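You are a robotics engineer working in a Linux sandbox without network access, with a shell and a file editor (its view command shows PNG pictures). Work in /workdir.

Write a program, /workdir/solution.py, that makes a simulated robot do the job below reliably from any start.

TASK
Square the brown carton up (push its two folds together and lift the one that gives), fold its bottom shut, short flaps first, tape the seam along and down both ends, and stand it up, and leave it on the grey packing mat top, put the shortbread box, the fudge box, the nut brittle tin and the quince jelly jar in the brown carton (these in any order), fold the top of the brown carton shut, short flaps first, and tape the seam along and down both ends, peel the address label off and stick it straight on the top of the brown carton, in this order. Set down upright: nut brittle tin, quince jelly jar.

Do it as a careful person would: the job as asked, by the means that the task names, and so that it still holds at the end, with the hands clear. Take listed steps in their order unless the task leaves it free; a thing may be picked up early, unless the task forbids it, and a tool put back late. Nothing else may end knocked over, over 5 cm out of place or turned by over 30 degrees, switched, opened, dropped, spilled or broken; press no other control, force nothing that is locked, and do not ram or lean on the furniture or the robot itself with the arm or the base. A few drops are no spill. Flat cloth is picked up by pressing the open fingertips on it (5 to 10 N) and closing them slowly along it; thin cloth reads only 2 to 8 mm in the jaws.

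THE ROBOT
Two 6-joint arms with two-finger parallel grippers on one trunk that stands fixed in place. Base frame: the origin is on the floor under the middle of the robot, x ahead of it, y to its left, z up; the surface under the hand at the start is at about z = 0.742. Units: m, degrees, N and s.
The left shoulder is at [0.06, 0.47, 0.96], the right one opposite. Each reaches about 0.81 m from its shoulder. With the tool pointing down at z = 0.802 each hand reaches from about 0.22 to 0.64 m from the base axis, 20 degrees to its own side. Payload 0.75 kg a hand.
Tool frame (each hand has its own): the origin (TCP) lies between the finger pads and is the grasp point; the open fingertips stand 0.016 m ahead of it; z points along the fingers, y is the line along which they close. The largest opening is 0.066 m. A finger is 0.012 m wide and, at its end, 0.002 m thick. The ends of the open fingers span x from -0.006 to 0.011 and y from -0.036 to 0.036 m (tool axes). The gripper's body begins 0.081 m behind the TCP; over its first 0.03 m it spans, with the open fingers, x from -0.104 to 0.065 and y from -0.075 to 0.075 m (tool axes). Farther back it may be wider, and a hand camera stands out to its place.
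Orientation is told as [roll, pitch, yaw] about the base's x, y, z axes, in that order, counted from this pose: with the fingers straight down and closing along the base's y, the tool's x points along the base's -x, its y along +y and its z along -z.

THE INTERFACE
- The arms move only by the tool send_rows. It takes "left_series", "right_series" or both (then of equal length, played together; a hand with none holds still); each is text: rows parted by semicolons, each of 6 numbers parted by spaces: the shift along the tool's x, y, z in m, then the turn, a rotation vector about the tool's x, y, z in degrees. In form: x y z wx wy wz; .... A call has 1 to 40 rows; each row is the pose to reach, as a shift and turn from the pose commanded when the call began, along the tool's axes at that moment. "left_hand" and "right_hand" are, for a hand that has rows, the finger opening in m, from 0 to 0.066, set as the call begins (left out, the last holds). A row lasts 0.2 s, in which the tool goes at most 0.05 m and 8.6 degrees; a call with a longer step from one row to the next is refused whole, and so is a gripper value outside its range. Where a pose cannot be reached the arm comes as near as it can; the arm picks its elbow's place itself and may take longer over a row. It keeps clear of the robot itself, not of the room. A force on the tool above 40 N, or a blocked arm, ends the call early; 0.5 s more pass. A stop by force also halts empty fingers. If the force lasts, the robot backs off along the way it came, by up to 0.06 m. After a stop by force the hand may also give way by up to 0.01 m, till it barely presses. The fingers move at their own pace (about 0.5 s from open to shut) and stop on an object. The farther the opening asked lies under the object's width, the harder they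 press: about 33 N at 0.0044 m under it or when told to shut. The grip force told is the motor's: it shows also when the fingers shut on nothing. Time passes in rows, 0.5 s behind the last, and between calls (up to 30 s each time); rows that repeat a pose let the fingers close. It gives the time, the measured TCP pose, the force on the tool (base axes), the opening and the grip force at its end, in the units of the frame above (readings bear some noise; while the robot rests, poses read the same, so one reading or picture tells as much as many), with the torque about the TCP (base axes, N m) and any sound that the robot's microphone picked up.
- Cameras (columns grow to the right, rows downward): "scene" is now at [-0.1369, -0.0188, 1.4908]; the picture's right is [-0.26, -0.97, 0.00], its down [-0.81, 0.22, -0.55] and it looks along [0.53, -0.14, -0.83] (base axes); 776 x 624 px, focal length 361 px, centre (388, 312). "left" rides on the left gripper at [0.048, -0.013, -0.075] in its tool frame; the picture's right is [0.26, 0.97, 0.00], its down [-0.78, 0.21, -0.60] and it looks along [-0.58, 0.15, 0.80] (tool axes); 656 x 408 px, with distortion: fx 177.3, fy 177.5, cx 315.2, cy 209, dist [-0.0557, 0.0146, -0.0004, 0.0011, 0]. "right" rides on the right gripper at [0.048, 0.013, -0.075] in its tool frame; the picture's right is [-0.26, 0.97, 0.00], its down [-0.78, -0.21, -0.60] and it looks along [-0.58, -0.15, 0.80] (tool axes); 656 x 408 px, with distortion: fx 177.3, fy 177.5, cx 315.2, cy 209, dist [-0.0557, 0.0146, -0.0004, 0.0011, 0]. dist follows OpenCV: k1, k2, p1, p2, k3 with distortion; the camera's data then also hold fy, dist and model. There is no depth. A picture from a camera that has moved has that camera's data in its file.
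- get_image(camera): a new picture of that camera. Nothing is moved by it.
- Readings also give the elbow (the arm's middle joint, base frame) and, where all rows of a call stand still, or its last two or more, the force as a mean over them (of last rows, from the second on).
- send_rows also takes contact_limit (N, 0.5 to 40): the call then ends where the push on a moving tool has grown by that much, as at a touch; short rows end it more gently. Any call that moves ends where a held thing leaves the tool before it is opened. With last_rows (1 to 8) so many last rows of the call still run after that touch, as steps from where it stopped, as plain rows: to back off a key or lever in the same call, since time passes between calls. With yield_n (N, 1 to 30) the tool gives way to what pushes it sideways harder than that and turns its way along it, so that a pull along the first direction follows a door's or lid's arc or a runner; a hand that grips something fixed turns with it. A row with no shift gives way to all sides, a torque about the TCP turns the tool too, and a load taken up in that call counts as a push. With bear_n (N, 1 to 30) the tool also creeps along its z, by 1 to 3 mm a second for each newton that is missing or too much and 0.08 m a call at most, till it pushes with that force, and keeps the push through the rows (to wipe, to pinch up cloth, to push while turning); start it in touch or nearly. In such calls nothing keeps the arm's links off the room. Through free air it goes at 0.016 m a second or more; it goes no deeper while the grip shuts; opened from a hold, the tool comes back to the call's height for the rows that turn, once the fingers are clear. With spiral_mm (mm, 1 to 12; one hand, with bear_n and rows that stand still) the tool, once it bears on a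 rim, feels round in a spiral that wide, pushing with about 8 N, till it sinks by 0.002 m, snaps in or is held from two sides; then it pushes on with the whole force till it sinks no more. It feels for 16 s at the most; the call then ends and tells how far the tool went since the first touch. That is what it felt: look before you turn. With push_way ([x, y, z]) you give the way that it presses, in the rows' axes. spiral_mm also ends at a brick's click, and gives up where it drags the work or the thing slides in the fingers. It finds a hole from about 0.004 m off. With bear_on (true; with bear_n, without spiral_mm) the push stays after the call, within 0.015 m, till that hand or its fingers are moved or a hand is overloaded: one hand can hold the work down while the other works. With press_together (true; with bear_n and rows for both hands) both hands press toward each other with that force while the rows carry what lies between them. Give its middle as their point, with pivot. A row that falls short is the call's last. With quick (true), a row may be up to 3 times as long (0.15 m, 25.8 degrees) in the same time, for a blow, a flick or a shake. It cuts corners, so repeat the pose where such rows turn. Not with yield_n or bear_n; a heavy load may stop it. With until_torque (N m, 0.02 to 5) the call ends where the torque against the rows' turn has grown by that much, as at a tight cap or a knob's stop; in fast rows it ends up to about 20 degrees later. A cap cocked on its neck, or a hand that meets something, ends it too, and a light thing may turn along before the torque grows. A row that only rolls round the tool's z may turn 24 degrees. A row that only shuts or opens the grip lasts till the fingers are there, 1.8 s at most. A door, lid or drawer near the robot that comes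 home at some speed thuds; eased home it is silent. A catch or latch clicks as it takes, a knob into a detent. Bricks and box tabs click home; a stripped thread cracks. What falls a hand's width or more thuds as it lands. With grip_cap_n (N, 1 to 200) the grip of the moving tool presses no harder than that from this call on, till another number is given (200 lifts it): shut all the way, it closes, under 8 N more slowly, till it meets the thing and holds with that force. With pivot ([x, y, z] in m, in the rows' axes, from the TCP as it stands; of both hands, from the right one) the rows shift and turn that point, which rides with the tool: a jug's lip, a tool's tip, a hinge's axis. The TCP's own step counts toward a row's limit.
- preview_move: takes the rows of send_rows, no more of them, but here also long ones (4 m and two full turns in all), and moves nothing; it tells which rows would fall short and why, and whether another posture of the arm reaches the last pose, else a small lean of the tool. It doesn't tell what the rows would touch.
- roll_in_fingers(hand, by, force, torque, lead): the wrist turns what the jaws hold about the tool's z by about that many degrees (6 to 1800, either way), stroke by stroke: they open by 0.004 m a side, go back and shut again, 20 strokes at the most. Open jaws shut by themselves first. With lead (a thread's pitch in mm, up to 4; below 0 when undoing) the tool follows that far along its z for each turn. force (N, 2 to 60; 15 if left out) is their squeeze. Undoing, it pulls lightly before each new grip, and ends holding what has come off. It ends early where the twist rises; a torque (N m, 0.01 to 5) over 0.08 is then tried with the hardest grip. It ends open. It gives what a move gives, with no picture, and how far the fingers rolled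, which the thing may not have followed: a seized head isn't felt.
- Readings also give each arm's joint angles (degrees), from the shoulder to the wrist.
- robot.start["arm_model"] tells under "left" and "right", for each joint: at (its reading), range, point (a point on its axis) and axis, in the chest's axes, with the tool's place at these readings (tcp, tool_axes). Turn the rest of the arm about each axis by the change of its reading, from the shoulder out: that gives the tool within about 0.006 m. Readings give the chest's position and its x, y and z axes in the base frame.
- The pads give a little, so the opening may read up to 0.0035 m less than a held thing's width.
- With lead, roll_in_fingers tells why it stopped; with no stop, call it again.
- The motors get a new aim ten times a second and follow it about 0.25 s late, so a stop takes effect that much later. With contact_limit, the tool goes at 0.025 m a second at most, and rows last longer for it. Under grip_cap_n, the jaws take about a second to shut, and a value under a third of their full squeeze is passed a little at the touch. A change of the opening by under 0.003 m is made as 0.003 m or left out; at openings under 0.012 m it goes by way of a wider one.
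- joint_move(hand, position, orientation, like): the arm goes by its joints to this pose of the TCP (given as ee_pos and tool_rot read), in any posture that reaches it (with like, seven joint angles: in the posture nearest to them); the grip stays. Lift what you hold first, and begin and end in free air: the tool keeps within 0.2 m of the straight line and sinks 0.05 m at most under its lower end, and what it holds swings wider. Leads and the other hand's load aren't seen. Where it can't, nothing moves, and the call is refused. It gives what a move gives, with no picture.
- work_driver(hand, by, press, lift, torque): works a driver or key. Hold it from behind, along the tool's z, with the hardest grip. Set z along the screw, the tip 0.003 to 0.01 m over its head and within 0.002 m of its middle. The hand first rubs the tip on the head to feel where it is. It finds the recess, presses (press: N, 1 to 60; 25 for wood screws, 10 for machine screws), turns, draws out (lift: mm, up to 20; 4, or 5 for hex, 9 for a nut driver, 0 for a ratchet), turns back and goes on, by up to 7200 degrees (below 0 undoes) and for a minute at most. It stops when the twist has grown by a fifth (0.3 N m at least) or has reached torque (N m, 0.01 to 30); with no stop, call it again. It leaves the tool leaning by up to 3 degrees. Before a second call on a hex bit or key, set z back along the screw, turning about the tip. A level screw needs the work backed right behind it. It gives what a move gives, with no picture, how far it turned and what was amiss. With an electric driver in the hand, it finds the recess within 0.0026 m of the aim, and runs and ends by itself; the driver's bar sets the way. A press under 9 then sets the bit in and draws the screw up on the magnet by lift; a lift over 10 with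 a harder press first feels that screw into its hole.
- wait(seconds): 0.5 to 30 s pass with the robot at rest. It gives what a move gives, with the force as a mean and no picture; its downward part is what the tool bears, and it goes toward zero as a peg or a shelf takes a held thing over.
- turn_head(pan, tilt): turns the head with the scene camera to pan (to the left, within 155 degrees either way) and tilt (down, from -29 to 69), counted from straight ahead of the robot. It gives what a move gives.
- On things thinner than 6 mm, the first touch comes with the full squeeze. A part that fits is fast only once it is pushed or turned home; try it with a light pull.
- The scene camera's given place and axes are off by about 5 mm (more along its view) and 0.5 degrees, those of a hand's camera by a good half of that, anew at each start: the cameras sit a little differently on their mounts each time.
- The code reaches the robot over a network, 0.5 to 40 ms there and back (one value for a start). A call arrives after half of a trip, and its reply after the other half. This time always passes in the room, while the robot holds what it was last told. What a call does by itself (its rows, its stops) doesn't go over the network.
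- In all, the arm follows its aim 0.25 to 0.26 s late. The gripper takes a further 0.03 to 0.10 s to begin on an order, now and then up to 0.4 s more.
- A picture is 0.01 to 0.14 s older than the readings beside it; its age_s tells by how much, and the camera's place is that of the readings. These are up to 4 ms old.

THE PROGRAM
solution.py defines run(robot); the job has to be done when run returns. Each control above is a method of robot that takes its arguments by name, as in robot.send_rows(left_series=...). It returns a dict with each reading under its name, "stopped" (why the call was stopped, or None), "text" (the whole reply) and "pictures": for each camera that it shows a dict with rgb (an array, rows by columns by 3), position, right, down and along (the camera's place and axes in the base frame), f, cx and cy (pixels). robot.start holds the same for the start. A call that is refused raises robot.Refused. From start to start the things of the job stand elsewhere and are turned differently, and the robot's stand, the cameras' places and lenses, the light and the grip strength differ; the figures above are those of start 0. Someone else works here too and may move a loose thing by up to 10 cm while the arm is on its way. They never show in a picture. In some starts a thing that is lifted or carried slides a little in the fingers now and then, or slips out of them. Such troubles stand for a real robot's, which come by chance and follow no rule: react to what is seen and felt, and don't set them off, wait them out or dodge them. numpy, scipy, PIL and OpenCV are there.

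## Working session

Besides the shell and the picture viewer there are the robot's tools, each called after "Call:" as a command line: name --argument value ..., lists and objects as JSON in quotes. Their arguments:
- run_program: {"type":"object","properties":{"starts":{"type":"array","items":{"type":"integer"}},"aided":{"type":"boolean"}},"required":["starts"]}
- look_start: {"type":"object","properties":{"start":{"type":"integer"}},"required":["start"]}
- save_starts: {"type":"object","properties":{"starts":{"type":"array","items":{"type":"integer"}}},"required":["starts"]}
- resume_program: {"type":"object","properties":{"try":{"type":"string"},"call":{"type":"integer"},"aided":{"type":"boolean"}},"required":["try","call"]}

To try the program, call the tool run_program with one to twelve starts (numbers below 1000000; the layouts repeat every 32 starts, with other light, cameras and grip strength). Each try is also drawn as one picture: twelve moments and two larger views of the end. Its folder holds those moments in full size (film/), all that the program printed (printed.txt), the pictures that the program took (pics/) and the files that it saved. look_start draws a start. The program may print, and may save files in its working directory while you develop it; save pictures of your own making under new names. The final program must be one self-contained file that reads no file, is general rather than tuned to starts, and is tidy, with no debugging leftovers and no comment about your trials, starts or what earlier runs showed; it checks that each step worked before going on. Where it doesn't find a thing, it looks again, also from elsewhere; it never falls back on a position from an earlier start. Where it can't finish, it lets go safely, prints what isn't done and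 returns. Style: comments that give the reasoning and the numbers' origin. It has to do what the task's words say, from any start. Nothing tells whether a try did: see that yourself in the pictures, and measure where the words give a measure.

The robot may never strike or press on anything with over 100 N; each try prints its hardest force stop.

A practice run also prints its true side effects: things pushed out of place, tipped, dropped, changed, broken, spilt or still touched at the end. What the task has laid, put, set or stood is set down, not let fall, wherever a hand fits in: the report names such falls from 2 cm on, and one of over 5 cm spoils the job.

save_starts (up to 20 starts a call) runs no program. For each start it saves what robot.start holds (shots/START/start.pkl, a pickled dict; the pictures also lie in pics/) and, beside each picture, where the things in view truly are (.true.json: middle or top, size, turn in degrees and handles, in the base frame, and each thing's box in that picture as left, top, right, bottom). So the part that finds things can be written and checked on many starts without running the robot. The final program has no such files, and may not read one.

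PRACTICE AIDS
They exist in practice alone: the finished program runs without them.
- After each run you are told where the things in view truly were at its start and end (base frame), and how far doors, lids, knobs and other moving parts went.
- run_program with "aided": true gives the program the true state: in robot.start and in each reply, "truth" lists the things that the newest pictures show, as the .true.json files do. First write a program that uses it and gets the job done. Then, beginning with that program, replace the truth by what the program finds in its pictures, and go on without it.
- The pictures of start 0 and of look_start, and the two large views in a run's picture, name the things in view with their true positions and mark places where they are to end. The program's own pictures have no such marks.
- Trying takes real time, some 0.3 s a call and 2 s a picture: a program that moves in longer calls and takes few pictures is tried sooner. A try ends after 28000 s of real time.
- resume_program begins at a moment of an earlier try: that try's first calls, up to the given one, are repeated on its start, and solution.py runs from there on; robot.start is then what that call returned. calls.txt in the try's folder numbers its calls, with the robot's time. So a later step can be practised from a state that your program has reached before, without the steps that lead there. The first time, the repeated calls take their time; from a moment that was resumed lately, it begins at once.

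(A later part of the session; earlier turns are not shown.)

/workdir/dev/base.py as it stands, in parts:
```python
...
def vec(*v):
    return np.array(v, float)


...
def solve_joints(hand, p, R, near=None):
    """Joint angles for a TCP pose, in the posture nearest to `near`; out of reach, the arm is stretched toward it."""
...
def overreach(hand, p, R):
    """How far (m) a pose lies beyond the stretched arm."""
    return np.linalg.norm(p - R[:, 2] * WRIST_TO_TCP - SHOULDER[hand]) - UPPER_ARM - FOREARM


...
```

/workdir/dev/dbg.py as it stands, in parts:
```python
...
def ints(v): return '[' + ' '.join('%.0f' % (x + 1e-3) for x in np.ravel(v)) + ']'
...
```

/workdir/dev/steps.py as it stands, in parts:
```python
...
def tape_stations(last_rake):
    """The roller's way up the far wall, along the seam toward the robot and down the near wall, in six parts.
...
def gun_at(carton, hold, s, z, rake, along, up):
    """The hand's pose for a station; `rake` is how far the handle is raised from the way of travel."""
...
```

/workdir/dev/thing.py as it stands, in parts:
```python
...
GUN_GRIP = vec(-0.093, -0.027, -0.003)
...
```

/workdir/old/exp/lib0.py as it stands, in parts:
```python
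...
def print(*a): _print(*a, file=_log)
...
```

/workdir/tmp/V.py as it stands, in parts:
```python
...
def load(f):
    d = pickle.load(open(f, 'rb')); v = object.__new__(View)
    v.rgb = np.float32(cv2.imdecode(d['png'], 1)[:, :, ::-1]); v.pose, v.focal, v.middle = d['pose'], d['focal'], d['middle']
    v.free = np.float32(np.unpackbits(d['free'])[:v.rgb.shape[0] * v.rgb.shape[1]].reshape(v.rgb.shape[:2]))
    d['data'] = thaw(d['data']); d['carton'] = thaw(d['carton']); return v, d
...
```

```bash
cd /workdir; cat dev/thing.py; for s in 8 23 18; do ./lg $s 'MARK 5' 200 200 | grep -v '^choose\|^jump\|^glide' | grep -n -A14 ' grip\|^grip' | head -40; done
```

```text
# ---------------------------------------------------------------- goods, label feeder and tape gun

SIZES = {"nut brittle tin": (0.051, 0.051, 0.062), "quince jelly jar": (0.048, 0.048, 0.058),
         "fudge box": (0.075, 0.05, 0.036), "shortbread box": (0.11, 0.046, 0.04),
         "label feeder": (0.118, 0.12, 0.075), "tape gun": (0.108, 0.108, 0.058)}
GOODS = list(SIZES)[:4]

# Colours as ranges of the tints (see there), wide enough for glare and shade.
WHITE, BLUE = ((-0.1, 0.12), (-0.12, 0.1), (0.35, 9)), ((-9, 0.15), (0.1, 9), (-9, 0.2))
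YELLOW, ORANGE = ((-0.1, 0.3), (-9, -0.14), (0.28, 9), (-9, -0.03)), ((0.15, 9), (-9, -0.15), (-9, 0.3))
PINK, ROSE = ((0, 0.45), (-0.1, 0.1), (0.25, 9)), ((0.25, 0.6), (-0.2, 0.1), (-9, 0.35))
MINT, GREEN = ((-9, -0.03), (-0.25, 0.05), (0.1, 9)), ((-9, -0.08), (-0.45, 0), (-9, 0.3))
DARK, RED = ((-0.08, 0.1), (-0.1, 0.08), (-9, 0.15)), ((0.45, 9), (-0.22, 0.1), (-9, 0.4))
COLOURS = dict(zip(SIZES, ((WHITE, BLUE), (YELLOW, ORANGE), (PINK, ROSE), (MINT, GREEN), (WHITE, DARK), (RED, RED))))


class Thing:
    """A box or can that stands at (x, y) on `floor`, its length along `yaw`."""

    def __init__(self, name, x=0.0, y=0.0, yaw=0.0, floor=TABLE, lean=0.0):
        self.name, self.foot, self.yaw, self.size = name, vec(x, y, floor), yaw, vec(*SIZES[name])
        self.lean = lean  # about its length, while it is being set down
        self.round = self.size[0] == self.size[1]
        self.top = self.foot + self.size[2] * EZ

    def at(self, x, y, yaw):
        return type(self)(self.name, x, y, yaw, self.foot[2])

    def points(self, xs, ys, z):
        return self.foot + np.array(list(product(xs, ys, [z]))) @ rz(self.yaw).T

    def yaws(self):
        return [0] if self.round else range(0, 180, 15)

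    def __call__(self, points):
        """The thing as an obstacle."""
        x, y, z = np.abs((points - self.foot) @ rz(self.yaw)).T
        half, above = self.size / 2, points[:, 2] - self.top[2]
        return outside(np.hypot(x, y) - half[0], above) if self.round else outside(x - half[0], y - half[1], above)

    def rim(self):
        """Points round its foot."""
        ring = np.array([flat(a) for a in range(0, 360, 15)])
        ring = ring if self.round else (ring * 1.5).clip(-1, 1)
        return self.foot + (ring * self.size / 2) @ rz(self.yaw).T

    def patches(self, eye):
        """Points of its two colours: on its top, and on the sides that face the eye."""
        rim = self.rim()
        top = self.top + np.vstack([(rim[::2] - self.foot) * 0.8, (rim[::4] - self.foot) * 0.4])
        ahead = rim[self(rim + 0.01 * unit((eye - self.foot) * (1, 1, 0)) + 0.01 * EZ) > 0.006]
        return top, np.vstack([ahead[i::2] + share * self.size[2] * EZ for i, share in enumerate((0.25, 0.6))])

    def edges(self, eye):
        if self.round:
            return circle((self.top, np.eye(3)), self.size[0] / 2)
        return seen_edges(((self.foot + self.top)[None] / 2, rz(self.yaw)[None], self.size[None] / 2), eye, True)

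    def azimuths(self, hand):
        """The ways in which the fingers may lean with the jaws across its width, the handiest first."""
        reach = heading(self.foot - SHOULDER[hand])
        return [reach + a for a in (0, 30, -30, 60, -60, 90, -90)] if self.round else [reach + wrap(self.yaw - reach, 180)]

    def grasp(self, azimuth, tilt, roll):
        """High up, so that the gripper's rail stays above the carton's walls."""
        lean = turn(self.lean * flat(self.yaw))
        height = self.size[2] - (0.008 if self.round else 0.004)
        return self.foot + lean[:, 2] * height + abs(sin(self.lean)) * self.size[1] / 2 * EZ, lean @ aim(azimuth, tilt, roll)


LABEL, OVERHANG = vec(0.114, 0.076), 0.024


class Feeder(Thing):
    """The label lies on its top and overhangs the end from which `yaw` points."""

    def yaws(self):
        return range(0, 360, 12)

    def label(self):
        return self.top - (self.size[0] / 2 + OVERHANG - LABEL[0] / 2) * flat(self.yaw)

    def patches(self, eye):
        return (self.points((-0.078, -0.05, -0.02, 0.005, 0.026), (-0.033, 0.033), self.size[2]),
                np.vstack([self.points((-0.035, 0, 0.04), (-0.052, 0.052), self.size[2]), self.points([0.046], (-0.025, 0, 0.025), self.size[2])]))

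    def edges(self, eye):
        body = self.points([0.0045], [0], 0.0365)[0]  # a thin bar stands ahead of it
        return seen_edges((np.array([body, self.label()]), np.array([rz(self.yaw)] * 2),
                           np.array([(0.107, 0.118, 0.073), (*LABEL, 0.001)]) / 2), eye)


# The gun's frame: origin in the roll's middle, x toward the roller, z along the roll's axle.
ROLL_RADIUS, HUB_RADIUS, ROLL_SIDE, AXLE = 0.054, 0.0365, 0.026, 0.029
HANDLE, HANDLE_HALF = vec(-0.1257, -0.0265, 0), vec(0.064, 0.0095, 0.017)
ROLLER, ROLLER_RADIUS = vec(0.103, -0.058, 0), 0.0125
GUN_GRIP = vec(-0.093, -0.027, -0.003)


class Gun(Thing):
    """The tape gun lying on its side, with (x, y) under its roll's middle."""

    def yaws(self):
        return range(0, 360, 8)

    def frame(self):
        return self.foot + AXLE * EZ, rz(self.yaw)

    def __call__(self, points):
        x, y, z = ((points - self.frame()[0]) @ self.frame()[1]).T
        return np.min([super().__call__(points), outside(np.abs(x + 0.037) - 0.155, np.abs(y + 0.027) - 0.012, z - 0.02),
                       outside(np.abs(x - 0.083) - 0.035, np.abs(y + 0.045) - 0.028, z - AXLE)], axis=0)

    def patches(self, eye):
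        return (self.points((-0.018, 0, 0.018), (-0.018, 0, 0.018), AXLE + ROLL_SIDE),
                self.points(np.linspace(-0.18, -0.075, 9), [HANDLE[1]], AXLE + 0.012))

    def edges(self, eye):
        p, R = self.frame()
        parts = [circle((p + ROLL_SIDE * EZ, R), radius) for radius in (HUB_RADIUS, ROLL_RADIUS)]
        parts.append(seen_edges(((p + R @ HANDLE)[None], R[None], HANDLE_HALF[None]), eye))
        return [np.vstack(part) for part in zip(*parts)]


def blank(name):
    return {"label feeder": Feeder, "tape gun": Gun}.get(name, Thing)(name)


def refine_thing(edges, thing, reach):
    """The thing's place within `reach` (m), by its edges alone; and the share of them that shows."""
    def score(at, coarse=False):
        return edges.along(*thing.at(*at).edges(edges.view.pose[0]), coarse)

    turns = 0 if len(thing.yaws()) == 1 else 3
    grid = np.linspace(-reach, reach, 2 * math.ceil(reach / 0.003) + 1)
    shifts = np.array(list(product(grid, grid, [0])))
    starts = []
    for turned in sorted({-2 * turns, -turns, 0, turns, 2 * turns}):
        points, pieces = thing.at(*thing.foot[:2], thing.yaw + turned).edges(edges.view.pose[0])
        scores = edges.along(points + shifts[:, None], pieces, True)
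        starts.append((scores.max(), *(thing.foot + shifts[scores.argmax()])[:2], thing.yaw + turned))
    value, at = climb(score, max(starts)[1:], (0.0015, 0.0015, turns / 2), 0.2)
    return thing.at(*at), value / edges.length(*thing.at(*at).edges(edges.view.pose[0]))


def find_thing(view, mat, thing, taken=()):
    """Search the table for the thing's two colours, and confirm by its edges. Gives it and a score up to 1, or None."""
    tint, edges, eye = tints(view, mat), Edges(view), view.pose[0]
    likeness = [np.float32((1 + np.min([np.minimum(t - low, high - t) for t, (low, high) in zip(tint, colour)], axis=0) / 0.06).clip(-0.5, 1) * view.free)
                for colour in COLOURS[thing.name]]

    def colour_score(thing, shifts=np.zeros((1, 3))):
        first, second = (sample(image, view.project(points + shifts[:, None])).mean(axis=1) for image, points in zip(likeness, thing.patches(eye)))
        return (first + second + np.minimum(first, second)) / 3

    shifts = np.array(list(product(np.arange(-0.21, 0.27, 0.007), np.arange(-0.5, 0.5, 0.007), [0])))
    for solid in taken:
        shifts = shifts[solid(shifts + (*mat[:2], thing.top[2] - 0.02)) > 0.01]
    scores = np.array([colour_score(thing.at(*mat[:2], yaw), shifts) for yaw in thing.yaws()])
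    found = []
    for _ in range(3):
        turned, place = np.unravel_index(scores.argmax(), scores.shape)
        scores[:, np.linalg.norm(shifts - shifts[place], axis=1) < 0.04] = -1
        option, shown = refine_thing(edges, thing.at(*(mat + shifts[place])[:2], thing.yaws()[turned]), 0.009)
        found.append((option, (colour_score(option)[0] + 2 * shown) / 2))
    return max(found, key=lambda option: option[1])


def find_hold(view, prior):
    """How the gun sits in the hand, and how well that explains the picture; the view's pose is in tool axes.

    The narrow fingers let it slip, pivot about the jaws' line and rock between them. Rays through a
    grid of pixels are cast at a plain model: the red hub, the orange roll and the red handle.
    """
    pixels = np.dstack(np.meshgrid(np.arange(20, 480, 6.0), np.arange(4, 330, 6.0))).reshape(-1, 2)
    colour = sample(blur(view.rgb, 1.5), pixels)
    r, g, b = np.log(colour + 8).T
    lit = ((colour[:, 0] - 40) / 30).clip(0, 1)  # the black fingers tell nothing
    red = (np.minimum(r - g - 0.12, 0.8 * (r - g) - (g - b)) / 0.08).clip(-1, 1) * lit
    orange = (np.minimum(g - b - 0.3, r - g - 0.12) / 0.1).clip(-1, 1).clip(None, -red) * lit
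    rays = np.insert((pixels - view.middle) / view.focal, 2, 1.0, axis=1)
    rays = rays / np.linalg.norm(rays, axis=1, keepdims=True) @ view.pose[1].T

    def hold(by):
        return GUN_GRIP + (by[0], 0, by[1]), rz(by[3]) @ aim(0, by[2], 180)

    def score(by):
        p, R = hold(by)
        eye, way = p + R @ view.pose[0], rays @ R.T

        def within(radius, bottom):
            first, last = ((z - eye[2]) / np.minimum(way[:, 2], -0.001) for z in (ROLL_SIDE, bottom))
            depth = (-way[:, :2] @ eye[:2] / (way[:, :2] ** 2).sum(axis=1)).clip(first, last)
            return ((radius - np.hypot(*(eye[:2] + depth[:, None] * way[:, :2]).T)) / 0.001 + 0.5).clip(0, 1)

        hub, roll = within(HUB_RADIUS, ROLL_SIDE), within(ROLL_RADIUS, -ROLL_SIDE)
        near, far = ((HANDLE + sign * np.sign(way) * HANDLE_HALF - eye) / way for sign in (-1, 1))
        handle = ((far.min(axis=1) - near.max(axis=1)) / 0.004).clip(0, 1)
        # A slip across the handle looks much like a pivot but is far rarer, so it has to be plain to be believed.
        return red @ np.maximum(hub, handle * (1 - roll)) + orange @ (roll * (1 - hub)) - (by[0] / 0.002) ** 2 - (by[1] / 0.0002) ** 2

    p, R = prior
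    start = vec(p[0] - GUN_GRIP[0], p[2] - GUN_GRIP[2], math.degrees(math.atan2(R[0, 2], -R[2, 2])), 0)
    start = max((start + (0, 0, pivot, rock) for pivot in (-20, -10, 0, 10, 20) for rock in (-10, 0, 10)), key=score)
    steps = vec(0.004, 0.0005, 5, 5)
    fit = minimize(lambda u: -score(start + u * steps), np.zeros(4), method="Nelder-Mead",
                   options={"initial_simplex": np.eye(5)[:, 1:], "xatol": 0.02, "fatol": 0.5})
    return hold(start + fit.x * steps), -fit.fun / (red.clip(0).sum() + orange.clip(0).sum() + 1)
4:#163 grip c[462 -127 868] yaw-94 zt0 sk87 f[-1 70 -1 121 0 0 1 1] | r e[-1 -1 -1] F[1 0 4] w22
5-PLACE room 10 nr 1 c[450 -110 867] yaw-20 zt0 sk88 f[-6 71 0 75 0 0 0 0]
6-r carry_the_carton room 20 [0, 0, 1, 0] [50 20 60 -5 96 144] 
7-#169 SEE c[461 -130 867] yaw-95 zt0 sk88 f[-5 69 1 76 0 0 0 0] shown .28 err[5 -0 -1 -1 1] f[-3 -1 2 7]
8-#170 astride c[461 -127 868] yaw-94 zt0 sk87 f[-1 70 -1 69 2 0 1 1] | r e[-0 -1 -0] F[-0 0 2] w50
9:#171 grip c[466 -128 871] yaw-95 zt2 sk87 f[-3 70 -1 69 1 0 1 1] | r e[0 -1 -3] F[-0 0 2] w2
10-#172 over c[451 -103 887] yaw-20 zt6 sk87 f[-3 70 -1 69 1 0 1 1] | r e[-1 0 -1] F[-5 -3 -2] w2
11-#173 down c[451 -106 873] yaw-20 zt2 sk87 f[-3 70 -1 69 1 0 1 1] | r e[-0 -0 -1] F[-5 -4 -3] w2
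12-#177 SEE c[450 -108 867] yaw-20 zt0 sk88 f[-4 72 0 68 0 0 0 0] shown .26 err[4 -2 -1 0 0] f[-3 2 1 -1]
13---- sub 5 call 178 t 263 real 575
14-r crease_a_flap room 12 [28, 1] [30 42 35 16 80 -36] 
15-#180 SEE c[450 -108 867] yaw-20 zt0 sk88 f[-4 72 0 68 0 0 0 0] shown .27 err[4 -2 -1 0 1] f[-3 2 1 -1]
16-#182 in c[459 -104 868] yaw-22 zt0 sk87 f[-1 126 -1 69 1 0 1 1] | r e[-1 2 3] F[-0 1 5] w61
17-#186 creased c[447 -103 868] yaw-22 zt0 sk89 f[-1 172 -1 69 1 0 -0 1] | r e[1 -1 -0] F[-6 -4 3] w7
18-#191 SEE c[451 -109 867] yaw-23 zt0 sk88 f[-3 119 0 66 0 0 0 0] shown .28 err[3 -1 -1 1 -1] f[-2 -53 1 -3]
19---- sub 5 call 192 t 289 real 636
20-r crease_a_flap room 20 [10, -1] [53 27 58 2 85 -12] 
21-#194 SEE c[455 -107 867] yaw-23 zt0 sk86 f[-7 122 1 66 0 0 0 0] shown .22 err[6 1 -1 -0 -1] f[-6 3 2 -3]
22-#198 in c[454 -105 868] yaw-23 zt0 sk88 f[-1 100 -1 127 1 0 0 1] | r e[2 -0 8] F[1 0 5] w60
23-STOP 199 stopped in row 2 (right hand): the held thing left the tool; the commanded pose is now the measured one
--
41:#246 grip c[439 -94 868] yaw-22 zt0 sk89 f[91 100 91 101 -1 0 3 1] | l e[-2 0 4] F[2 -2 15] w66 r e[0 1 -1] F[2 -1 7] w22
42-#260 st [-166 50 105 0 0] [-162 16 33 108 -4] [-156 -4 27 108 2] m.71 F[27 6 -10] 
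43-#264 st [-138 -50 118 0 0] [-136 -0 -47 119 0] [-132 -23 -52 118 6] m.58 F[-9 -1 -2] 
44-TAPE the tape gun is not in the hand as it should be
45-STOP 267 stopped in row 4 (right hand): the arm was blocked; the commanded pose is now the measured one
46-STUCK 267 shut and tape the bottom stopped in row 4 (right hand): the arm was blocked; the commanded pose is now the measured one
47-#277 SEE c[385 -86 867] yaw-36 zt0 sk88 f[57 104 54 100 0 0 0 0] shown .31 err[4 -3 -1 0 -1] f[4 4 -37 -0]
48-#278 thing nut brittle tin [435 90 0] score .99 err[3 -0 0]
49-#278 thing quince jelly jar [473 139 0] score .83 err[2 -1 0]
50-#278 thing fudge box [315 11 136] score .22 err[12 -25 84]
51-#278 thing shortbread box [347 137 144] score .57 err[3 0 -0]
52-#278 thing label feeder [603 89 337] score .92 err[2 -1 -0]
53-#278 thing tape gun [735 -210 185] score .32 err[135 -20 -7]
54-#281 thing fudge box [305 36 52] score .44 err[2 -1 -0]
55-#281 thing tape gun [746 -194 178] score .32 err[146 -5 -14]
4:#157 grip c[454 -122 868] yaw-96 zt0 sk88 f[-1 69 -1 121 0 0 1 0] | r e[0 0 -1] F[1 0 5] w22
5-PLACE room 10 nr 1 c[450 -110 867] yaw-20 zt0 sk88 f[-3 73 2 72 0 0 0 0]
6-r carry_the_carton room 19 [0, 0, 1, 0] [49 23 55 -2 100 145] 
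7-#163 SEE c[456 -126 867] yaw-97 zt0 sk88 f[-3 77 0 72 0 0 0 0] shown .28 err[3 -1 -1 -1 0] f[-1 7 2 3]
8-#164 astride c[454 -122 868] yaw-96 zt0 sk88 f[-1 69 -1 70 2 0 1 0] | r e[0 1 -0] F[0 1 2] w50
9:#165 grip c[456 -122 868] yaw-96 zt0 sk87 f[-2 69 -1 69 1 0 1 0] | r e[0 1 -2] F[-2 -2 3] w2
10-#166 over c[453 -102 883] yaw-20 zt5 sk87 f[-2 69 -1 69 1 0 1 0] | r e[-0 0 -1] F[-5 -4 -2] w2
11-#167 down c[452 -107 869] yaw-20 zt0 sk87 f[-2 69 -1 69 1 0 1 0] | r e[0 -1 -1] F[-6 -4 -2] w2
12-#171 SEE c[453 -112 867] yaw-19 zt0 sk87 f[-3 69 0 67 0 0 0 0] shown .29 err[1 -0 -1 1 -0] f[-1 -0 1 -2]
13---- sub 5 call 172 t 264 real 606
14-r crease_a_flap room 11 [28, 1] [30 44 32 17 81 -37] 
15-#174 SEE c[453 -112 867] yaw-19 zt0 sk87 f[-3 69 0 67 0 0 0 0] shown .28 err[1 -0 -1 1 -0] f[-1 -0 1 -2]
16-#176 in c[460 -110 868] yaw-21 zt0 sk87 f[-1 125 -1 69 1 0 1 0] | r e[-0 1 2] F[1 0 6] w60
17-#180 creased c[447 -109 868] yaw-21 zt0 sk90 f[-1 172 -1 69 1 0 0 0] | r e[0 -1 -1] F[-4 -4 4] w8
18-#185 SEE c[457 -115 867] yaw-23 zt0 sk88 f[-4 104 0 67 0 0 0 0] shown .29 err[1 -0 -1 1 -1] f[-3 -68 1 -2]
19---- sub 5 call 186 t 293 real 674
20-r crease_a_flap room 22 [10, -1] [52 26 59 2 85 -14] 
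21-#188 SEE c[458 -115 867] yaw-22 zt0 sk88 f[-6 105 0 67 0 0 0 0] shown .25 err[1 -0 -1 0 1] f[-5 1 1 -2]
22-#192 in c[457 -112 868] yaw-22 zt0 sk87 f[-1 104 -1 126 1 0 0 0] | r e[1 -0 6] F[1 0 6] w60
23-STOP 194 stopped in row 2 (right hand): the held thing left the tool; the commanded pose is now the measured one
--
41:#236 grip c[449 -104 868] yaw-19 zt0 sk89 f[91 104 91 104 0 0 2 0] | l e[-3 -1 3] F[2 -2 18] w66 r e[-0 1 0] F[1 -1 5] w22
42-STOP 249 stopped in row 1 (right hand): the force on the tool passed its limit at 40 N (the readings are from after the
43-TAPE stopped in row 1 (right hand): the force on the tool passed its limit at 40 N (the readings are from after the stop); the commanded pose is now the measured one
44-STOP 251 stopped in row 5 (right hand): the force on the tool passed its limit at 40 N (the readings are from after the
45-STUCK 251 shut and tape the bottom stopped in row 5 (right hand): the force on the tool passed its limit at 40 N (the readings are from after the stop); the commanded pose is now the me
46-TEXT 256 heard: thud
47-#261 SEE c[447 -110 867] yaw-20 zt0 sk90 f[55 105 54 103 0 0 0 0] shown .37 err[1 -1 -1 -0 0] f[1 1 -37 -1]
48-#262 thing nut brittle tin [523 215 0] score 1.09 err[1 -0 0]
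49-#262 thing quince jelly jar [560 324 0] score .88 err[3 -1 0]
50-#262 thing fudge box [385 232 139] score .91 err[1 1 -0]
51-#262 thing shortbread box [440 332 176] score .86 err[3 0 -0]
52-#262 thing label feeder [682 235 12] score .93 err[3 -1 -1]
53-#262 thing tape gun [643 -142 277] score .31 err[23 5 7]
54-#265 thing tape gun [618 -145 269] score .33 err[-2 1 -1]
55-#268 thing tape gun [486 -113 224] score .20 err[-134 33 -46]
7:#154 grip c[470 -131 868] yaw-95 zt0 sk87 f[-1 70 -1 70 1 0 0 0] | r e[-0 1 -2] F[-0 0 4] w2
8-#155 over c[454 -135 882] yaw-20 zt4 sk87 f[-2 70 -1 70 1 0 0 0] | r e[-0 -0 -1] F[-4 -4 -3] w2
9-#156 down c[453 -138 869] yaw-19 zt0 sk87 f[-2 70 -1 70 1 0 0 0] | r e[-0 0 -1] F[-6 -4 -2] w2
10-#160 SEE c[453 -144 867] yaw-20 zt0 sk88 f[-2 70 -1 69 0 0 0 0] shown .30 err[2 0 -1 -0 1] f[-1 0 -1 -1]
11---- sub 5 call 161 t 246 real 542
12-r crease_a_flap room 10 [28, 1] [27 37 44 19 78 -43] 
13-#163 SEE c[453 -144 867] yaw-20 zt0 sk88 f[-3 70 -1 69 0 0 0 0] shown .30 err[2 0 -1 -0 1] f[-1 0 -1 -1]
14-#165 in c[465 -140 868] yaw-22 zt0 sk87 f[-1 125 -1 70 1 0 1 0] | r e[1 2 1] F[1 1 5] w60
15-STOP 167 stopped in row 2 (right hand): the held thing left the tool; the commanded pose is now the measured one
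16-#170 creased c[450 -141 868] yaw-20 zt0 sk90 f[-1 172 -1 70 1 0 1 0] | r e[1 -1 0] F[-2 -1 0] w7
17-#175 SEE c[457 -147 867] yaw-21 zt0 sk87 f[-2 111 -0 67 0 0 0 0] shown .28 err[-1 1 -1 0 -0] f[-1 -5 0 -3]
18---- sub 5 call 176 t 271 real 607
19-r crease_a_flap room 19 [10, -1] [50 20 69 3 81 -16] 
20-#178 SEE c[460 -149 867] yaw-22 zt0 sk87 f[-2 117 -1 68 0 0 0 0] shown .26 err[2 -1 -1 -1 -0] f[-1 1 -1 -2]
21-#180 in c[460 -143 868] yaw-22 zt0 sk88 f[-1 100 -1 128 1 0 1 0] | r e[2 1 3] F[1 1 6] w60
--
39:#222 grip c[456 -140 868] yaw-20 zt0 sk87 f[91 99 91 99 0 0 2 0] | l e[-4 -2 4] F[0 -2 17] w65 r e[-1 -0 0] F[-2 0 3] w22
40-#236 st [-166 50 105 0 0] [-161 -10 25 108 4] [-160 -14 24 109 5] m.93 F[32 5 -11] 
41-#240 st [-138 -50 118 0 0] [-139 -1 -50 118 1] [-138 -6 -50 118 2] m.85 F[-10 -2 -3] 
42-#242 st [-126 -50 118 4 1] [-129 0 -82 117 1] [-125 -4 -83 118 3] m.73 F[26 3 -16] 
43-STOP 243 stopped in row 3 (right hand): the force on the tool passed its limit at 40 N (the readings are from after the
44-TAPE stopped in row 3 (right hand): the force on the tool passed its limit at 40 N (the readings are from after the stop); the commanded pose is now the measured one
45-STOP 244 stopped in row 7 (right hand): the arm was blocked; the commanded pose is now the measured one
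46-STUCK 244 shut and tape the bottom stopped in row 7 (right hand): the arm was blocked; the commanded pose is now the measured one
47-#254 SEE c[368 -114 867] yaw-18 zt0 sk88 f[54 99 53 101 0 0 0 0] shown .41 err[2 1 -1 -1 0] f[0 0 -0 2]
48-#255 thing nut brittle tin [489 74 0] score 1.10 err[3 -0 0]
49-#255 thing quince jelly jar [533 136 0] score 1.06 err[3 -1 0]
50-#255 thing fudge box [386 58 44] score .87 err[3 1 -0]
51-#255 thing shortbread box [412 169 161] score .87 err[5 -0 -1]
52-#255 thing label feeder [687 118 -1] score .92 err[3 -2 -0]
53-#255 thing tape gun [510 -197 149] score .24 err[-126 33 15]
```

```bash
cd /workdir; for s in 8 23 18 14 10 0 1; do echo == $s; grep -h -A7 -m1 'tape_the_seam' runs/077_start$s/log.txt | cut -c1-170; done; for s in 0 1 10 14 24 29 8 23 5 18; do grep MARK runs/077_start$s/log.txt | tail -1; done
```

```text
== 8
r tape_the_seam room 21 [36] [12 40 61 -63 -58 81] 
#243 recheck tape gun [540 -551 8] score 0.19 err[-3 -3 -0]
#246 grip c[439 -94 868] yaw-22 zt0 sk89 f[91 100 91 101 -1 0 3 1] | l e[-2 0 4] F[2 -2 15] w66 r e[0 1 -1] F[2 -1 7] w22
#260 st [-166 50 105 0 0] [-162 16 33 108 -4] [-156 -4 27 108 2] m0.71 F[27 6 -10] 
#264 st [-138 -50 118 0 0] [-136 -0 -47 119 0] [-132 -23 -52 118 6] m0.58 F[-9 -1 -2] 
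TAPE the tape gun is not in the hand as it should be
STOP 267 stopped in row 4 (right hand): the arm was blocked; the commanded pose is now the measured one
STUCK 267 shut and tape the bottom stopped in row 4 (right hand): the arm was blocked; the commanded pose is now the measured one
== 23
r tape_the_seam room 16 [36] [11 46 49 -67 -59 88] 
#231 recheck tape gun [544 -406 30] score 0.19 err[-2 -1 -0]
#236 grip c[449 -104 868] yaw-19 zt0 sk89 f[91 104 91 104 0 0 2 0] | l e[-3 -1 3] F[2 -2 18] w66 r e[-0 1 0] F[1 -1 5] w22
STOP 249 stopped in row 1 (right hand): the force on the tool passed its limit at 40 N (the readings are from after the
TAPE stopped in row 1 (right hand): the force on the tool passed its limit at 40 N (the readings are from after the stop); the commanded pose is now the measured one
STOP 251 stopped in row 5 (right hand): the force on the tool passed its limit at 40 N (the readings are from after the
STUCK 251 shut and tape the bottom stopped in row 5 (right hand): the force on the tool passed its limit at 40 N (the readings are from after the stop); the commanded pos
TEXT 256 heard: thud
== 18
r tape_the_seam room 18 [36] [7 44 54 -67 -62 87] 
#216 recheck tape gun [537 -528 11] score 0.19 err[-4 -0 -0]
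#222 grip c[456 -140 868] yaw-20 zt0 sk87 f[91 99 91 99 0 0 2 0] | l e[-4 -2 4] F[0 -2 17] w65 r e[-1 -0 0] F[-2 0 3] w22
#236 st [-166 50 105 0 0] [-161 -10 25 108 4] [-160 -14 24 109 5] m0.93 F[32 5 -11] 
#240 st [-138 -50 118 0 0] [-139 -1 -50 118 1] [-138 -6 -50 118 2] m0.85 F[-10 -2 -3] 
#242 st [-126 -50 118 4 1] [-129 0 -82 117 1] [-125 -4 -83 118 3] m0.73 F[26 3 -16] 
STOP 243 stopped in row 3 (right hand): the force on the tool passed its limit at 40 N (the readings are from after the
TAPE stopped in row 3 (right hand): the force on the tool passed its limit at 40 N (the readings are from after the stop); the commanded pose is now the measured one
== 14
r tape_the_seam room 14 [36] [9 34 72 -57 -56 73] 
#229 recheck tape gun [466 -348 40] score 0.19 err[-0 -0 1]
#232 grip c[451 -108 868] yaw-31 zt0 sk88 f[91 100 91 99 -0 0 3 0] | l e[-2 1 2] F[0 0 17] w66 r e[0 0 -0] F[3 -0 7] w22
TAPE the tape gun is not in the hand as it should be
#245 gun down c[451 -108 868] yaw-31 zt0 sk89 f[91 100 91 99 -0 0 2 0] | l e[-1 1 2] F[-1 1 17] w66 r e[1 -1 0] F[0 -0 4] w22
STUCK 248 shut and tape the bottom the tape gun is not in the hand as it should be
#254 SEE c[451 -107 867] yaw-30 zt0 sk90 f[57 101 53 100 0 0 0 0] shown 0.30 err[2 -3 -1 -0 1] f[4 1 -38 0]
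#255 thing nut brittle tin [407 214 0] score 1.09 err[0 -1 0]
== 10
r tape_the_seam room 8 [36] [3 36 69 -62 -62 79] 
#212 recheck tape gun [500 -588 2] score 0.21 err[-0 -1 0]
#215 grip c[455 -165 868] yaw-28 zt0 sk87 f[91 100 91 100 1 -1 2 0] | l e[2 2 4] F[1 1 15] w66 r e[-0 -1 -2] F[1 0 6] w22
#228 st [-166 50 105 0 0] [-164 -7 52 106 2] [-164 -10 50 106 2] m0.97 F[10 1 -4] 
#231 st [-138 -50 118 0 0] [-139 -7 -50 118 2] [-139 -5 -51 118 1] m0.94 F[-8 -1 -2] 
#233 st [-126 -50 118 4 1] [-128 -1 -54 117 0] [-126 -3 -54 117 0] m0.94 F[12 -0 -9] 
#235 st [-126 -50 118 8 2] [-129 5 -54 111 -0] [-128 4 -55 111 -0] m0.92 F[12 -1 -8] 
#237 st [-126 -35 118 8 2] [-129 1 -40 111 2] [-127 1 -41 111 2] m0.89 F[12 -0 -9] rip
== 0
r tape_the_seam room 10 [36] [10 37 67 -59 -56 76] 
#244 recheck tape gun [463 -453 20] score 0.25 err[-3 -1 -0]
#247 grip c[451 -102 868] yaw-27 zt0 sk89 f[91 104 91 99 -1 0 3 0] | l e[-2 0 3] F[1 -1 17] w66 r e[1 -0 0] F[2 -0 7] w22
#260 st [-166 50 105 0 0] [-165 -4 49 106 1] [-162 -6 47 106 3] m0.93 F[8 2 -6] 
#264 st [-138 -50 118 0 0] [-137 -2 -51 118 1] [-136 -7 -53 118 2] m0.92 F[-8 -2 -2] 
#266 st [-126 -50 118 4 1] [-129 -0 -53 117 0] [-127 -8 -55 117 2] m0.90 F[13 0 -9] 
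#268 st [-126 -50 118 8 2] [-129 -1 -53 112 1] [-128 -6 -56 112 2] m0.84 F[13 -2 -8] 
#270 st [-126 -35 118 8 2] [-129 5 -42 111 1] [-127 0 -44 111 3] m0.80 F[13 0 -8] rip
== 1
r tape_the_seam room 20 [36] [11 42 58 -64 -59 84] 
#237 recheck tape gun [543 -534 16] score 0.20 err[2 1 1]
#240 grip c[439 -108 868] yaw-22 zt0 sk89 f[91 104 91 99 1 0 2 0] | l e[-2 -0 3] F[1 -2 16] w66 r e[-0 0 -0] F[-3 1 3] w22
#252 st [-166 50 105 0 0] [-160 -5 53 107 2] [-158 -6 50 106 2] m0.97 F[3 1 -7] 
#255 st [-138 -50 118 0 0] [-134 -1 -48 119 0] [-133 -3 -50 118 1] m0.90 F[-7 -2 -1] 
#257 st [-126 -50 118 4 1] [-129 -5 -49 117 1] [-128 -6 -50 116 1] m0.89 F[13 0 -7] 
#259 st [-126 -50 118 8 2] [-128 4 -51 113 -0] [-128 4 -54 111 0] m0.78 F[15 -0 -8] rip
#261 st [-126 -35 118 8 2] [-129 4 -40 111 1] [-129 2 -43 110 1] m0.73 F[13 0 -10] 
=== MARK 8 pack the goods call 405 t 624 real 1492
=== MARK 11 stick the label on call 717 t 1101 real 2740
=== MARK 13  call 770 t 1174 real 2808
=== MARK 5 shut and tape the bottom call 144 t 220 real 480
=== MARK 11 stick the label on call 943 t 1372 real 3496
=== MARK 11 stick the label on call 748 t 1126 real 2834
=== MARK 5 shut and tape the bottom call 157 t 227 real 500
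=== MARK 5 shut and tape the bottom call 151 t 229 real 528
=== MARK 13  call 1019 t 1470 real 3828
=== MARK 5 shut and tape the bottom call 150 t 224 real 491
```

```bash
cd /workdir; ls runs/077_start18 runs/077_start18/film; ls runs/077_start18/views | tail -30; grep -n '^ *2[2-4][0-9]' runs/077_start18/calls.txt | cut -c1-260 | head -40
```

```text
runs/077_start18:
calls.txt
film
film.png
log.txt
mark_1.pkl
mark_2.pkl
mark_2_124.pkl
mark_2_81.pkl
mark_3.pkl
mark_3_136.pkl
mark_4.pkl
mark_4_149.pkl
mark_5.pkl
mark_5_161.pkl
mark_5_176.pkl
mark_5_190.pkl
mark_5_207.pkl
pics
printed.txt
solution.py
views

runs/077_start18/film:
00_0s.png
01_50s.png
02_91s.png
03_131s.png
04_191s.png
05_262s.png
06_334s.png
07_387s.png
08_399s.png
09_406s.png
10_416s.png
11_422s.png
0236_hold.pkl
0240_hold.pkl
0242_hold.pkl
0245_stuck_scene.pkl
0254_carton.pkl
0255_thing_fud.pkl
0255_thing_lab.pkl
0255_thing_nut.pkl
0255_thing_qui.pkl
0255_thing_sho.pkl
0255_thing_tap.pkl
0258_thing_tap.pkl
0261_thing_tap.pkl
0262_thing_tap.pkl
0265_thing_tap.pkl
0268_thing_tap.pkl
0269_stuck_scene.pkl
0270_carton.pkl
0271_thing_fud.pkl
0271_thing_lab.pkl
0271_thing_nut.pkl
0271_thing_qui.pkl
0271_thing_sho.pkl
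0271_thing_tap.pkl
0274_thing_tap.pkl
0277_thing_tap.pkl
0278_thing_tap.pkl
0281_thing_tap.pkl
0284_thing_tap.pkl
0285_stuck_scene.pkl
220:220 343.9 s send_rows
221:221 345.1 s send_rows
222:222 346.2 s send_rows
223:223 350.2 s send_rows
224:224 351.3 s send_rows
225:225 353.0 s joint_move
226:226 354.9 s joint_move
227:227 356.7 s joint_move
228:228 358.8 s joint_move
229:229 360.6 s joint_move
230:230 360.6 s get_image
231:231 362.8 s joint_move
232:232 363.5 s send_rows
233:233 364.2 s send_rows
234:234 365.0 s send_rows
235:235 365.7 s send_rows
236:236 365.8 s get_image
237:237 368.7 s send_rows
238:238 369.4 s send_rows
239:239 370.1 s send_rows
240:240 370.2 s get_image
241:241 371.4 s send_rows
242:242 371.5 s get_image
243:243 372.8 s send_rows
244:244 374.7 s send_rows
245:245 374.7 s get_image
246:246 375.7 s send_rows
247:247 377.0 s send_rows
248:248 378.1 s send_rows
249:249 379.3 s send_rows
```

```bash
cd /workdir; cat tmp/tile.py; cat tmp/V.py; python3 - <<'E'
from PIL import Image
print(Image.open('/workdir/runs/077_start18/film.png').size, Image.open('/workdir/runs/077_start18/film/06_334s.png').size)
E
ls runs/077_start18/pics | tail -30; head -c 1500 runs/077_start18/printed.txt
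```

```text
import sys,cv2,numpy as np
# usage: tile.py cols scale files...
cols=int(sys.argv[1]); sc=float(sys.argv[2]); ims=[]
for f in sys.argv[3:]:
    crop=None
    if '@' in f: f,c=f.split('@'); crop=list(map(int,c.split(',')))
    im=cv2.imread(f)
    if crop: im=im[crop[1]:crop[3],crop[0]:crop[2]]
    im=cv2.resize(im,None,fx=sc,fy=sc,interpolation=cv2.INTER_CUBIC if sc>1 else cv2.INTER_AREA)
    cv2.putText(im,f.split('/')[-1][:-4],(3,14),0,0.5,(0,255,255),1); ims.append(im)
H=max(i.shape[0] for i in ims); W=max(i.shape[1] for i in ims)
ims=[cv2.copyMakeBorder(i,0,H-i.shape[0],0,W-i.shape[1],0) for i in ims]
while len(ims)%cols: ims.append(np.zeros_like(ims[0]))
cv2.imwrite('/workdir/tmp/m.png',np.vstack([np.hstack(ims[i:i+cols]) for i in range(0,len(ims),cols)]))
import os, sys, glob
os.makedirs('/workdir/tmp/v', exist_ok=True); CWD = os.getcwd(); os.chdir('/workdir/tmp/v')
for _f in 'base carton see find thing dbg steps pack main'.split() + os.environ.get('EXTRA', '').split():
    exec(compile(open('/workdir/dev/%s.py' % _f).read(), _f, 'exec'))
os.chdir('/workdir')
def load(f):
    d = pickle.load(open(f, 'rb')); v = object.__new__(View)
    v.rgb = np.float32(cv2.imdecode(d['png'], 1)[:, :, ::-1]); v.pose, v.focal, v.middle = d['pose'], d['focal'], d['middle']
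    v.free = np.float32(np.unpackbits(d['free'])[:v.rgb.shape[0] * v.rgb.shape[1]].reshape(v.rgb.shape[:2]))
    d['data'] = thaw(d['data']); d['carton'] = thaw(d['carton']); return v, d
def picture(v, box=None, scale=2, cartons=(), points=()):
    im = cv2.resize(np.uint8(v.rgb[:, :, ::-1]), None, fx=scale, fy=scale, interpolation=cv2.INTER_CUBIC)
    for c, col in zip(cartons, ((0, 255, 0), (255, 0, 255), (255, 255, 0))):
        for p in v.project(seen_edges(c.boards(), v.pose[0])[0]): cv2.circle(im, tuple(np.int32((p + .5) * scale).tolist()), 1, col, -1)
    for p in points: cv2.circle(im, tuple(np.int32((v.project(p) + .5) * scale).tolist()), 1, (255, 0, 0), -1)
    return im if box is None else im[int(box[1] * scale):int(box[3] * scale), int(box[0] * scale):int(box[2] * scale)]
def sheet(ims, cols, names=None, out='/workdir/tmp/m.png'):
    h, w = max(i.shape[0] for i in ims), max(i.shape[1] for i in ims); S = np.zeros((h * -(-len(ims) // cols), w * cols, 3), np.uint8)
    for k, i in enumerate(ims):
        y, x = k // cols * h, k % cols * w; S[y:y + i.shape[0], x:x + i.shape[1]] = i
        if names: cv2.putText(S, str(names[k]), (x + 3, y + 14), 0, .5, (0, 0, 0), 3); cv2.putText(S, str(names[k]), (x + 3, y + 14), 0, .5, (255, 255, 255), 1)
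    cv2.imwrite(out, S)
if __name__ == '__main__':
    fs = [f for p in sys.argv[1:] for f in sorted(glob.glob('/workdir/runs/' + p))]; ims = []
    for f in fs:
        v, d = load(f); ims.append(picture(v, (230, 130, 680, 420), 1.4) if v.rgb.shape[1] > 700 else picture(v, None, 0.96))
    sheet(ims, 2 if len(ims) > 1 else 1, [f.split('runs/')[1].replace('views/', '') for f in fs])
(1280, 1000) (640, 400)
283_scene.json
283_scene.png
285_scene.json
285_scene.png
288_scene.json
288_scene.png
290_scene.json
290_scene.png
292_scene.json
292_scene.png
295_scene.json
295_scene.png
297_scene.json
297_scene.png
298_scene.json
298_scene.png
299_scene.json
299_scene.png
301_scene.json
301_scene.png
304_scene.json
304_scene.png
306_scene.json
306_scene.png
308_scene.json
308_scene.png
311_scene.json
311_scene.png
313_scene.json
313_scene.png
Could not shut and tape the bottom: stopped in row 7 (right hand): the arm was blocked; the commanded pose is now the measured one.
Could not shut and tape the bottom: the tape gun is not to be seen.
Could not shut and tape the bottom: the tape gun is not to be seen.
```

View /workdir/runs/077_start18/film.png

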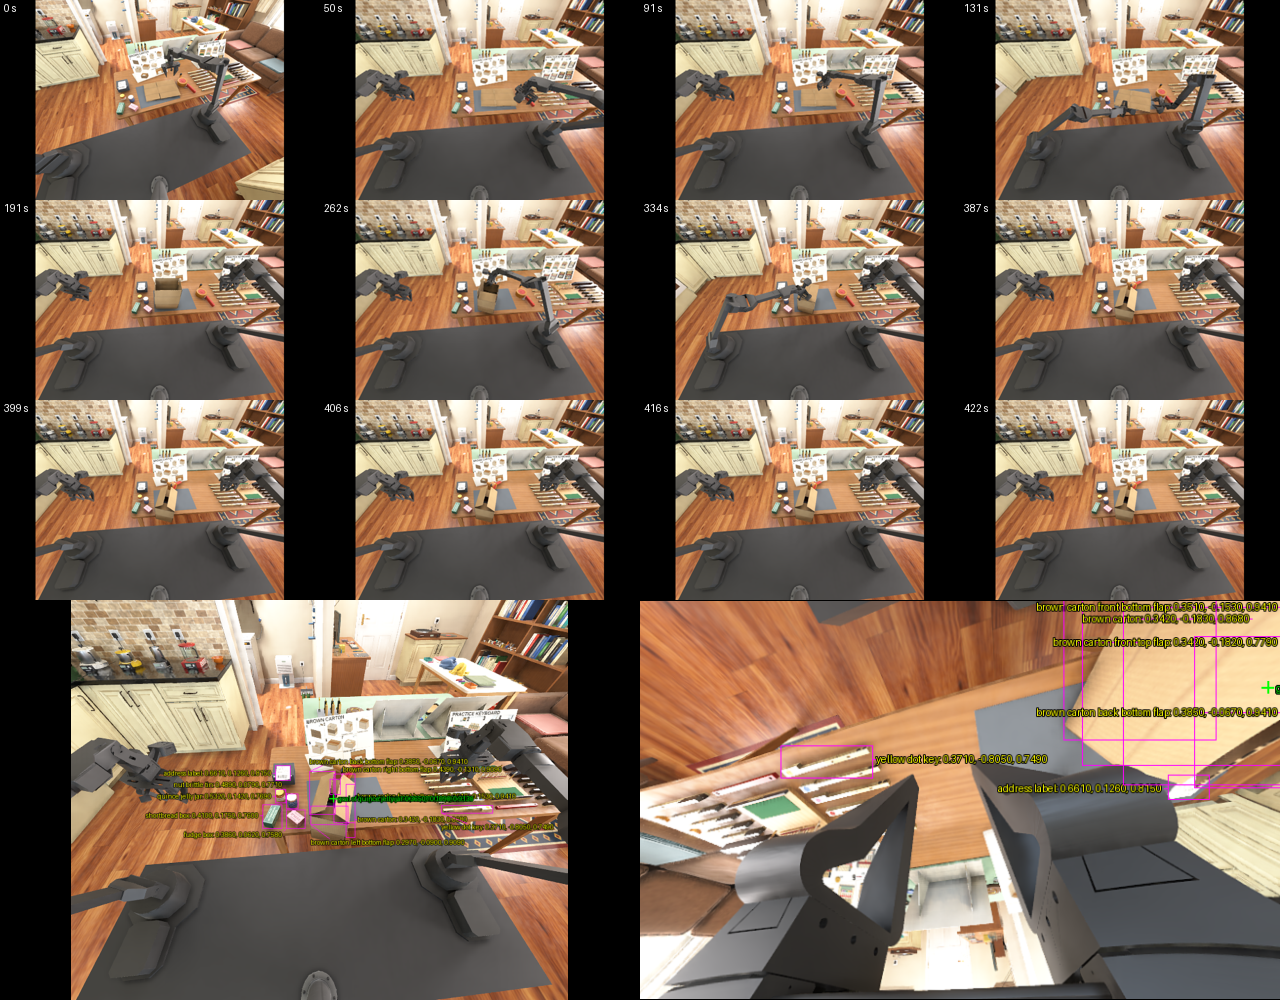

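```bash
cd /workdir; cat > tmp/a1.py <<'E'
exec(open('/workdir/tmp/V.py').read().split("if __name__")[0])
for s in (8,23,18,14,10,0,1,5,24,29):
    fs = sorted(glob.glob('runs/077_start%d/views/*_hold.pkl' % s))
    print('==', s)
    for f in fs[:4]:
        v, d = load(f); hold, match, true = d['data']; c = d['carton']
        def br(h):
            p, R = h
            return 'slip%s piv %.0f rock %.0f' % (ints(1000*(p-GUN_GRIP)), math.degrees(math.atan2(R[0, 2], -R[2, 2])), math.degrees(math.asin(R[1,2])))
        pose = gun_at(c, hold, *tape_stations(36)[0][0])[:2]
        q = solve_joints('right', *pose, vec(10, 40, 60, -60, -60, 80))
        print(f[-13:], br(hold), 'm%.2f' % match, '| true', true and br(true), '| q', ints(q), 'over %.0f' % (1000*overreach('right', *pose)))
E
python3 tmp/a1.py
```

```text
== 8
0254_hold.pkl slip[4 0 0] piv -19 rock 0 m0.80 | true slip[1 4 0] piv -20 rock -1 | q [12 40 62 -60 -59 79] over -59
0260_hold.pkl slip[5 0 0] piv -12 rock -0 m0.71 | true slip[-3 4 2] piv -18 rock 1 | q [11 40 59 -70 -57 87] over -52
0264_hold.pkl slip[5 0 0] piv -11 rock -0 m0.58 | true slip[-2 4 2] piv -18 rock 0 | q [11 40 59 -72 -57 88] over -51
0266_hold.pkl slip[6 0 0] piv -9 rock 0 m0.46 | true slip[-3 3 2] piv -18 rock 1 | q [11 39 58 -75 -57 93] over -49
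== 23
0244_hold.pkl slip[6 0 0] piv -23 rock -1 m0.91 | true slip[5 4 2] piv -24 rock 1 | q [12 47 53 -58 -61 79] over -39
== 18
0230_hold.pkl slip[5 0 0] piv -21 rock 0 m0.89 | true slip[-1 2 6] piv -25 rock 1 | q [7 44 57 -60 -63 81] over -47
0236_hold.pkl slip[3 0 0] piv -23 rock 0 m0.93 | true slip[1 -1 1] piv -24 rock 1 | q [8 44 57 -58 -63 80] over -48
0240_hold.pkl slip[3 0 0] piv -23 rock 0 m0.85 | true slip[1 -1 2] piv -25 rock 1 | q [8 44 57 -58 -63 80] over -48
0242_hold.pkl slip[3 0 0] piv -22 rock 1 m0.73 | true slip[0 -1 1] piv -23 rock 0 | q [8 43 59 -59 -62 84] over -51
== 14
0240_hold.pkl slip[4 0 0] piv 24 rock -6 m0.25 | true slip[1 2 0] piv -15 rock 1 | q [6 54 11 -119 -79 155] over 5
0277_hold.pkl slip[3 0 0] piv -2 rock 0 m0.40 | true slip[-0 2 1] piv -10 rock 1 | q [8 32 65 -82 -52 97] over -65
0312_hold.pkl slip[4 0 0] piv -10 rock 0 m-1.32 | true slip[-5 2 -0] piv -18 rock -3 | q [9 32 71 -68 -53 84] over -79
== 10
0223_hold.pkl slip[6 0 0] piv -19 rock 0 m0.92 | true slip[2 0 -1] piv -21 rock 0 | q [4 36 71 -59 -63 76] over -80
0228_hold.pkl slip[4 0 -0] piv -20 rock -0 m0.97 | true slip[3 0 -2] piv -21 rock 0 | q [4 36 71 -58 -64 75] over -79
0231_hold.pkl slip[4 0 0] piv -21 rock 0 m0.94 | true slip[3 0 -1] piv -20 rock 0 | q [4 36 71 -56 -64 74] over -80
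0233_hold.pkl slip[4 0 0] piv -21 rock 1 m0.94 | true slip[3 -0 -1] piv -21 rock 1 | q [4 36 71 -57 -63 76] over -81
== 0
0255_hold.pkl slip[5 0 0] piv -16 rock 0 m0.85 | true slip[-2 5 5] piv -18 rock 0 | q [10 36 68 -60 -56 77] over -72
0260_hold.pkl slip[4 0 0] piv -16 rock 0 m0.93 | true slip[0 1 3] piv -17 rock -1 | q [10 36 67 -61 -56 77] over -71
0264_hold.pkl slip[3 0 0] piv -16 rock -0 m0.92 | true slip[1 1 3] piv -18 rock 1 | q [10 36 67 -61 -56 77] over -70
0266_hold.pkl slip[3 0 0] piv -15 rock 0 m0.90 | true slip[-0 1 3] piv -18 rock 1 | q [10 36 67 -62 -56 79] over -70
== 1
0248_hold.pkl slip[3 0 0] piv -23 rock -0 m0.97 | true slip[2 -0 -5] piv -24 rock 1 | q [12 43 61 -55 -61 76] over -55
0252_hold.pkl slip[3 0 0] piv -24 rock -0 m0.97 | true slip[1 5 -2] piv -24 rock -2 | q [12 43 60 -54 -62 75] over -55
0255_hold.pkl slip[1 0 0] piv -24 rock -1 m0.90 | true slip[-0 4 -2] piv -24 rock -1 | q [12 43 60 -55 -62 75] over -54
0257_hold.pkl slip[1 0 0] piv -24 rock 0 m0.89 | true slip[1 3 -2] piv -24 rock -0 | q [12 42 61 -54 -61 76] over -55
== 5
0233_hold.pkl slip[7 0 0] piv -17 rock -0 m0.84 | true slip[5 6 6] piv -22 rock -2 | q [9 36 70 -58 -57 73] over -77
0238_hold.pkl slip[6 0 0] piv -17 rock -0 m0.95 | true slip[3 0 8] piv -22 rock -2 | q [9 36 70 -58 -56 74] over -77
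0241_hold.pkl slip[6 0 0] piv -18 rock -0 m0.93 | true slip[3 0 6] piv -23 rock -0 | q [9 36 70 -57 -57 73] over -77
0243_hold.pkl slip[6 0 0] piv -17 rock 0 m0.91 | true slip[4 0 6] piv -23 rock 1 | q [9 36 70 -57 -56 75] over -78
== 24
0258_hold.pkl slip[2 0 0] piv -22 rock 0 m0.93 | true slip[2 -1 -1] piv -23 rock -4 | q [13 34 76 -48 -59 65] over -94
0264_hold.pkl slip[3 0 -0] piv -24 rock 0 m0.81 | true slip[2 1 -2] piv -23 rock -1 | q [13 34 76 -46 -60 64] over -95
0267_hold.pkl slip[3 0 -0] piv -23 rock 0 m0.93 | true slip[2 2 -1] piv -23 rock -0 | q [13 34 76 -47 -60 64] over -95
0269_hold.pkl slip[3 0 -0] piv -23 rock 0 m0.92 | true slip[2 2 -1] piv -23 rock -1 | q [13 34 76 -47 -59 65] over -95
== 29
0298_hold.pkl slip[4 0 -0] piv -22 rock 1 m0.72 | true slip[-3 -1 -2] piv -24 rock -1 | q [5 41 63 -59 -65 81] over -60
0302_hold.pkl slip[-1 0 -0] piv -25 rock -0 m0.85 | true slip[-3 3 -3] piv -24 rock 1 | q [5 42 62 -55 -66 77] over -58
0306_hold.pkl slip[-1 0 0] piv -26 rock -0 m0.80 | true slip[-3 2 -3] piv -24 rock 1 | q [5 42 62 -54 -66 77] over -58
0308_hold.pkl slip[-1 0 -0] piv -25 rock 0 m0.76 | true slip[-2 3 -4] piv -23 rock 1 | q [5 42 62 -55 -66 78] over -59
```

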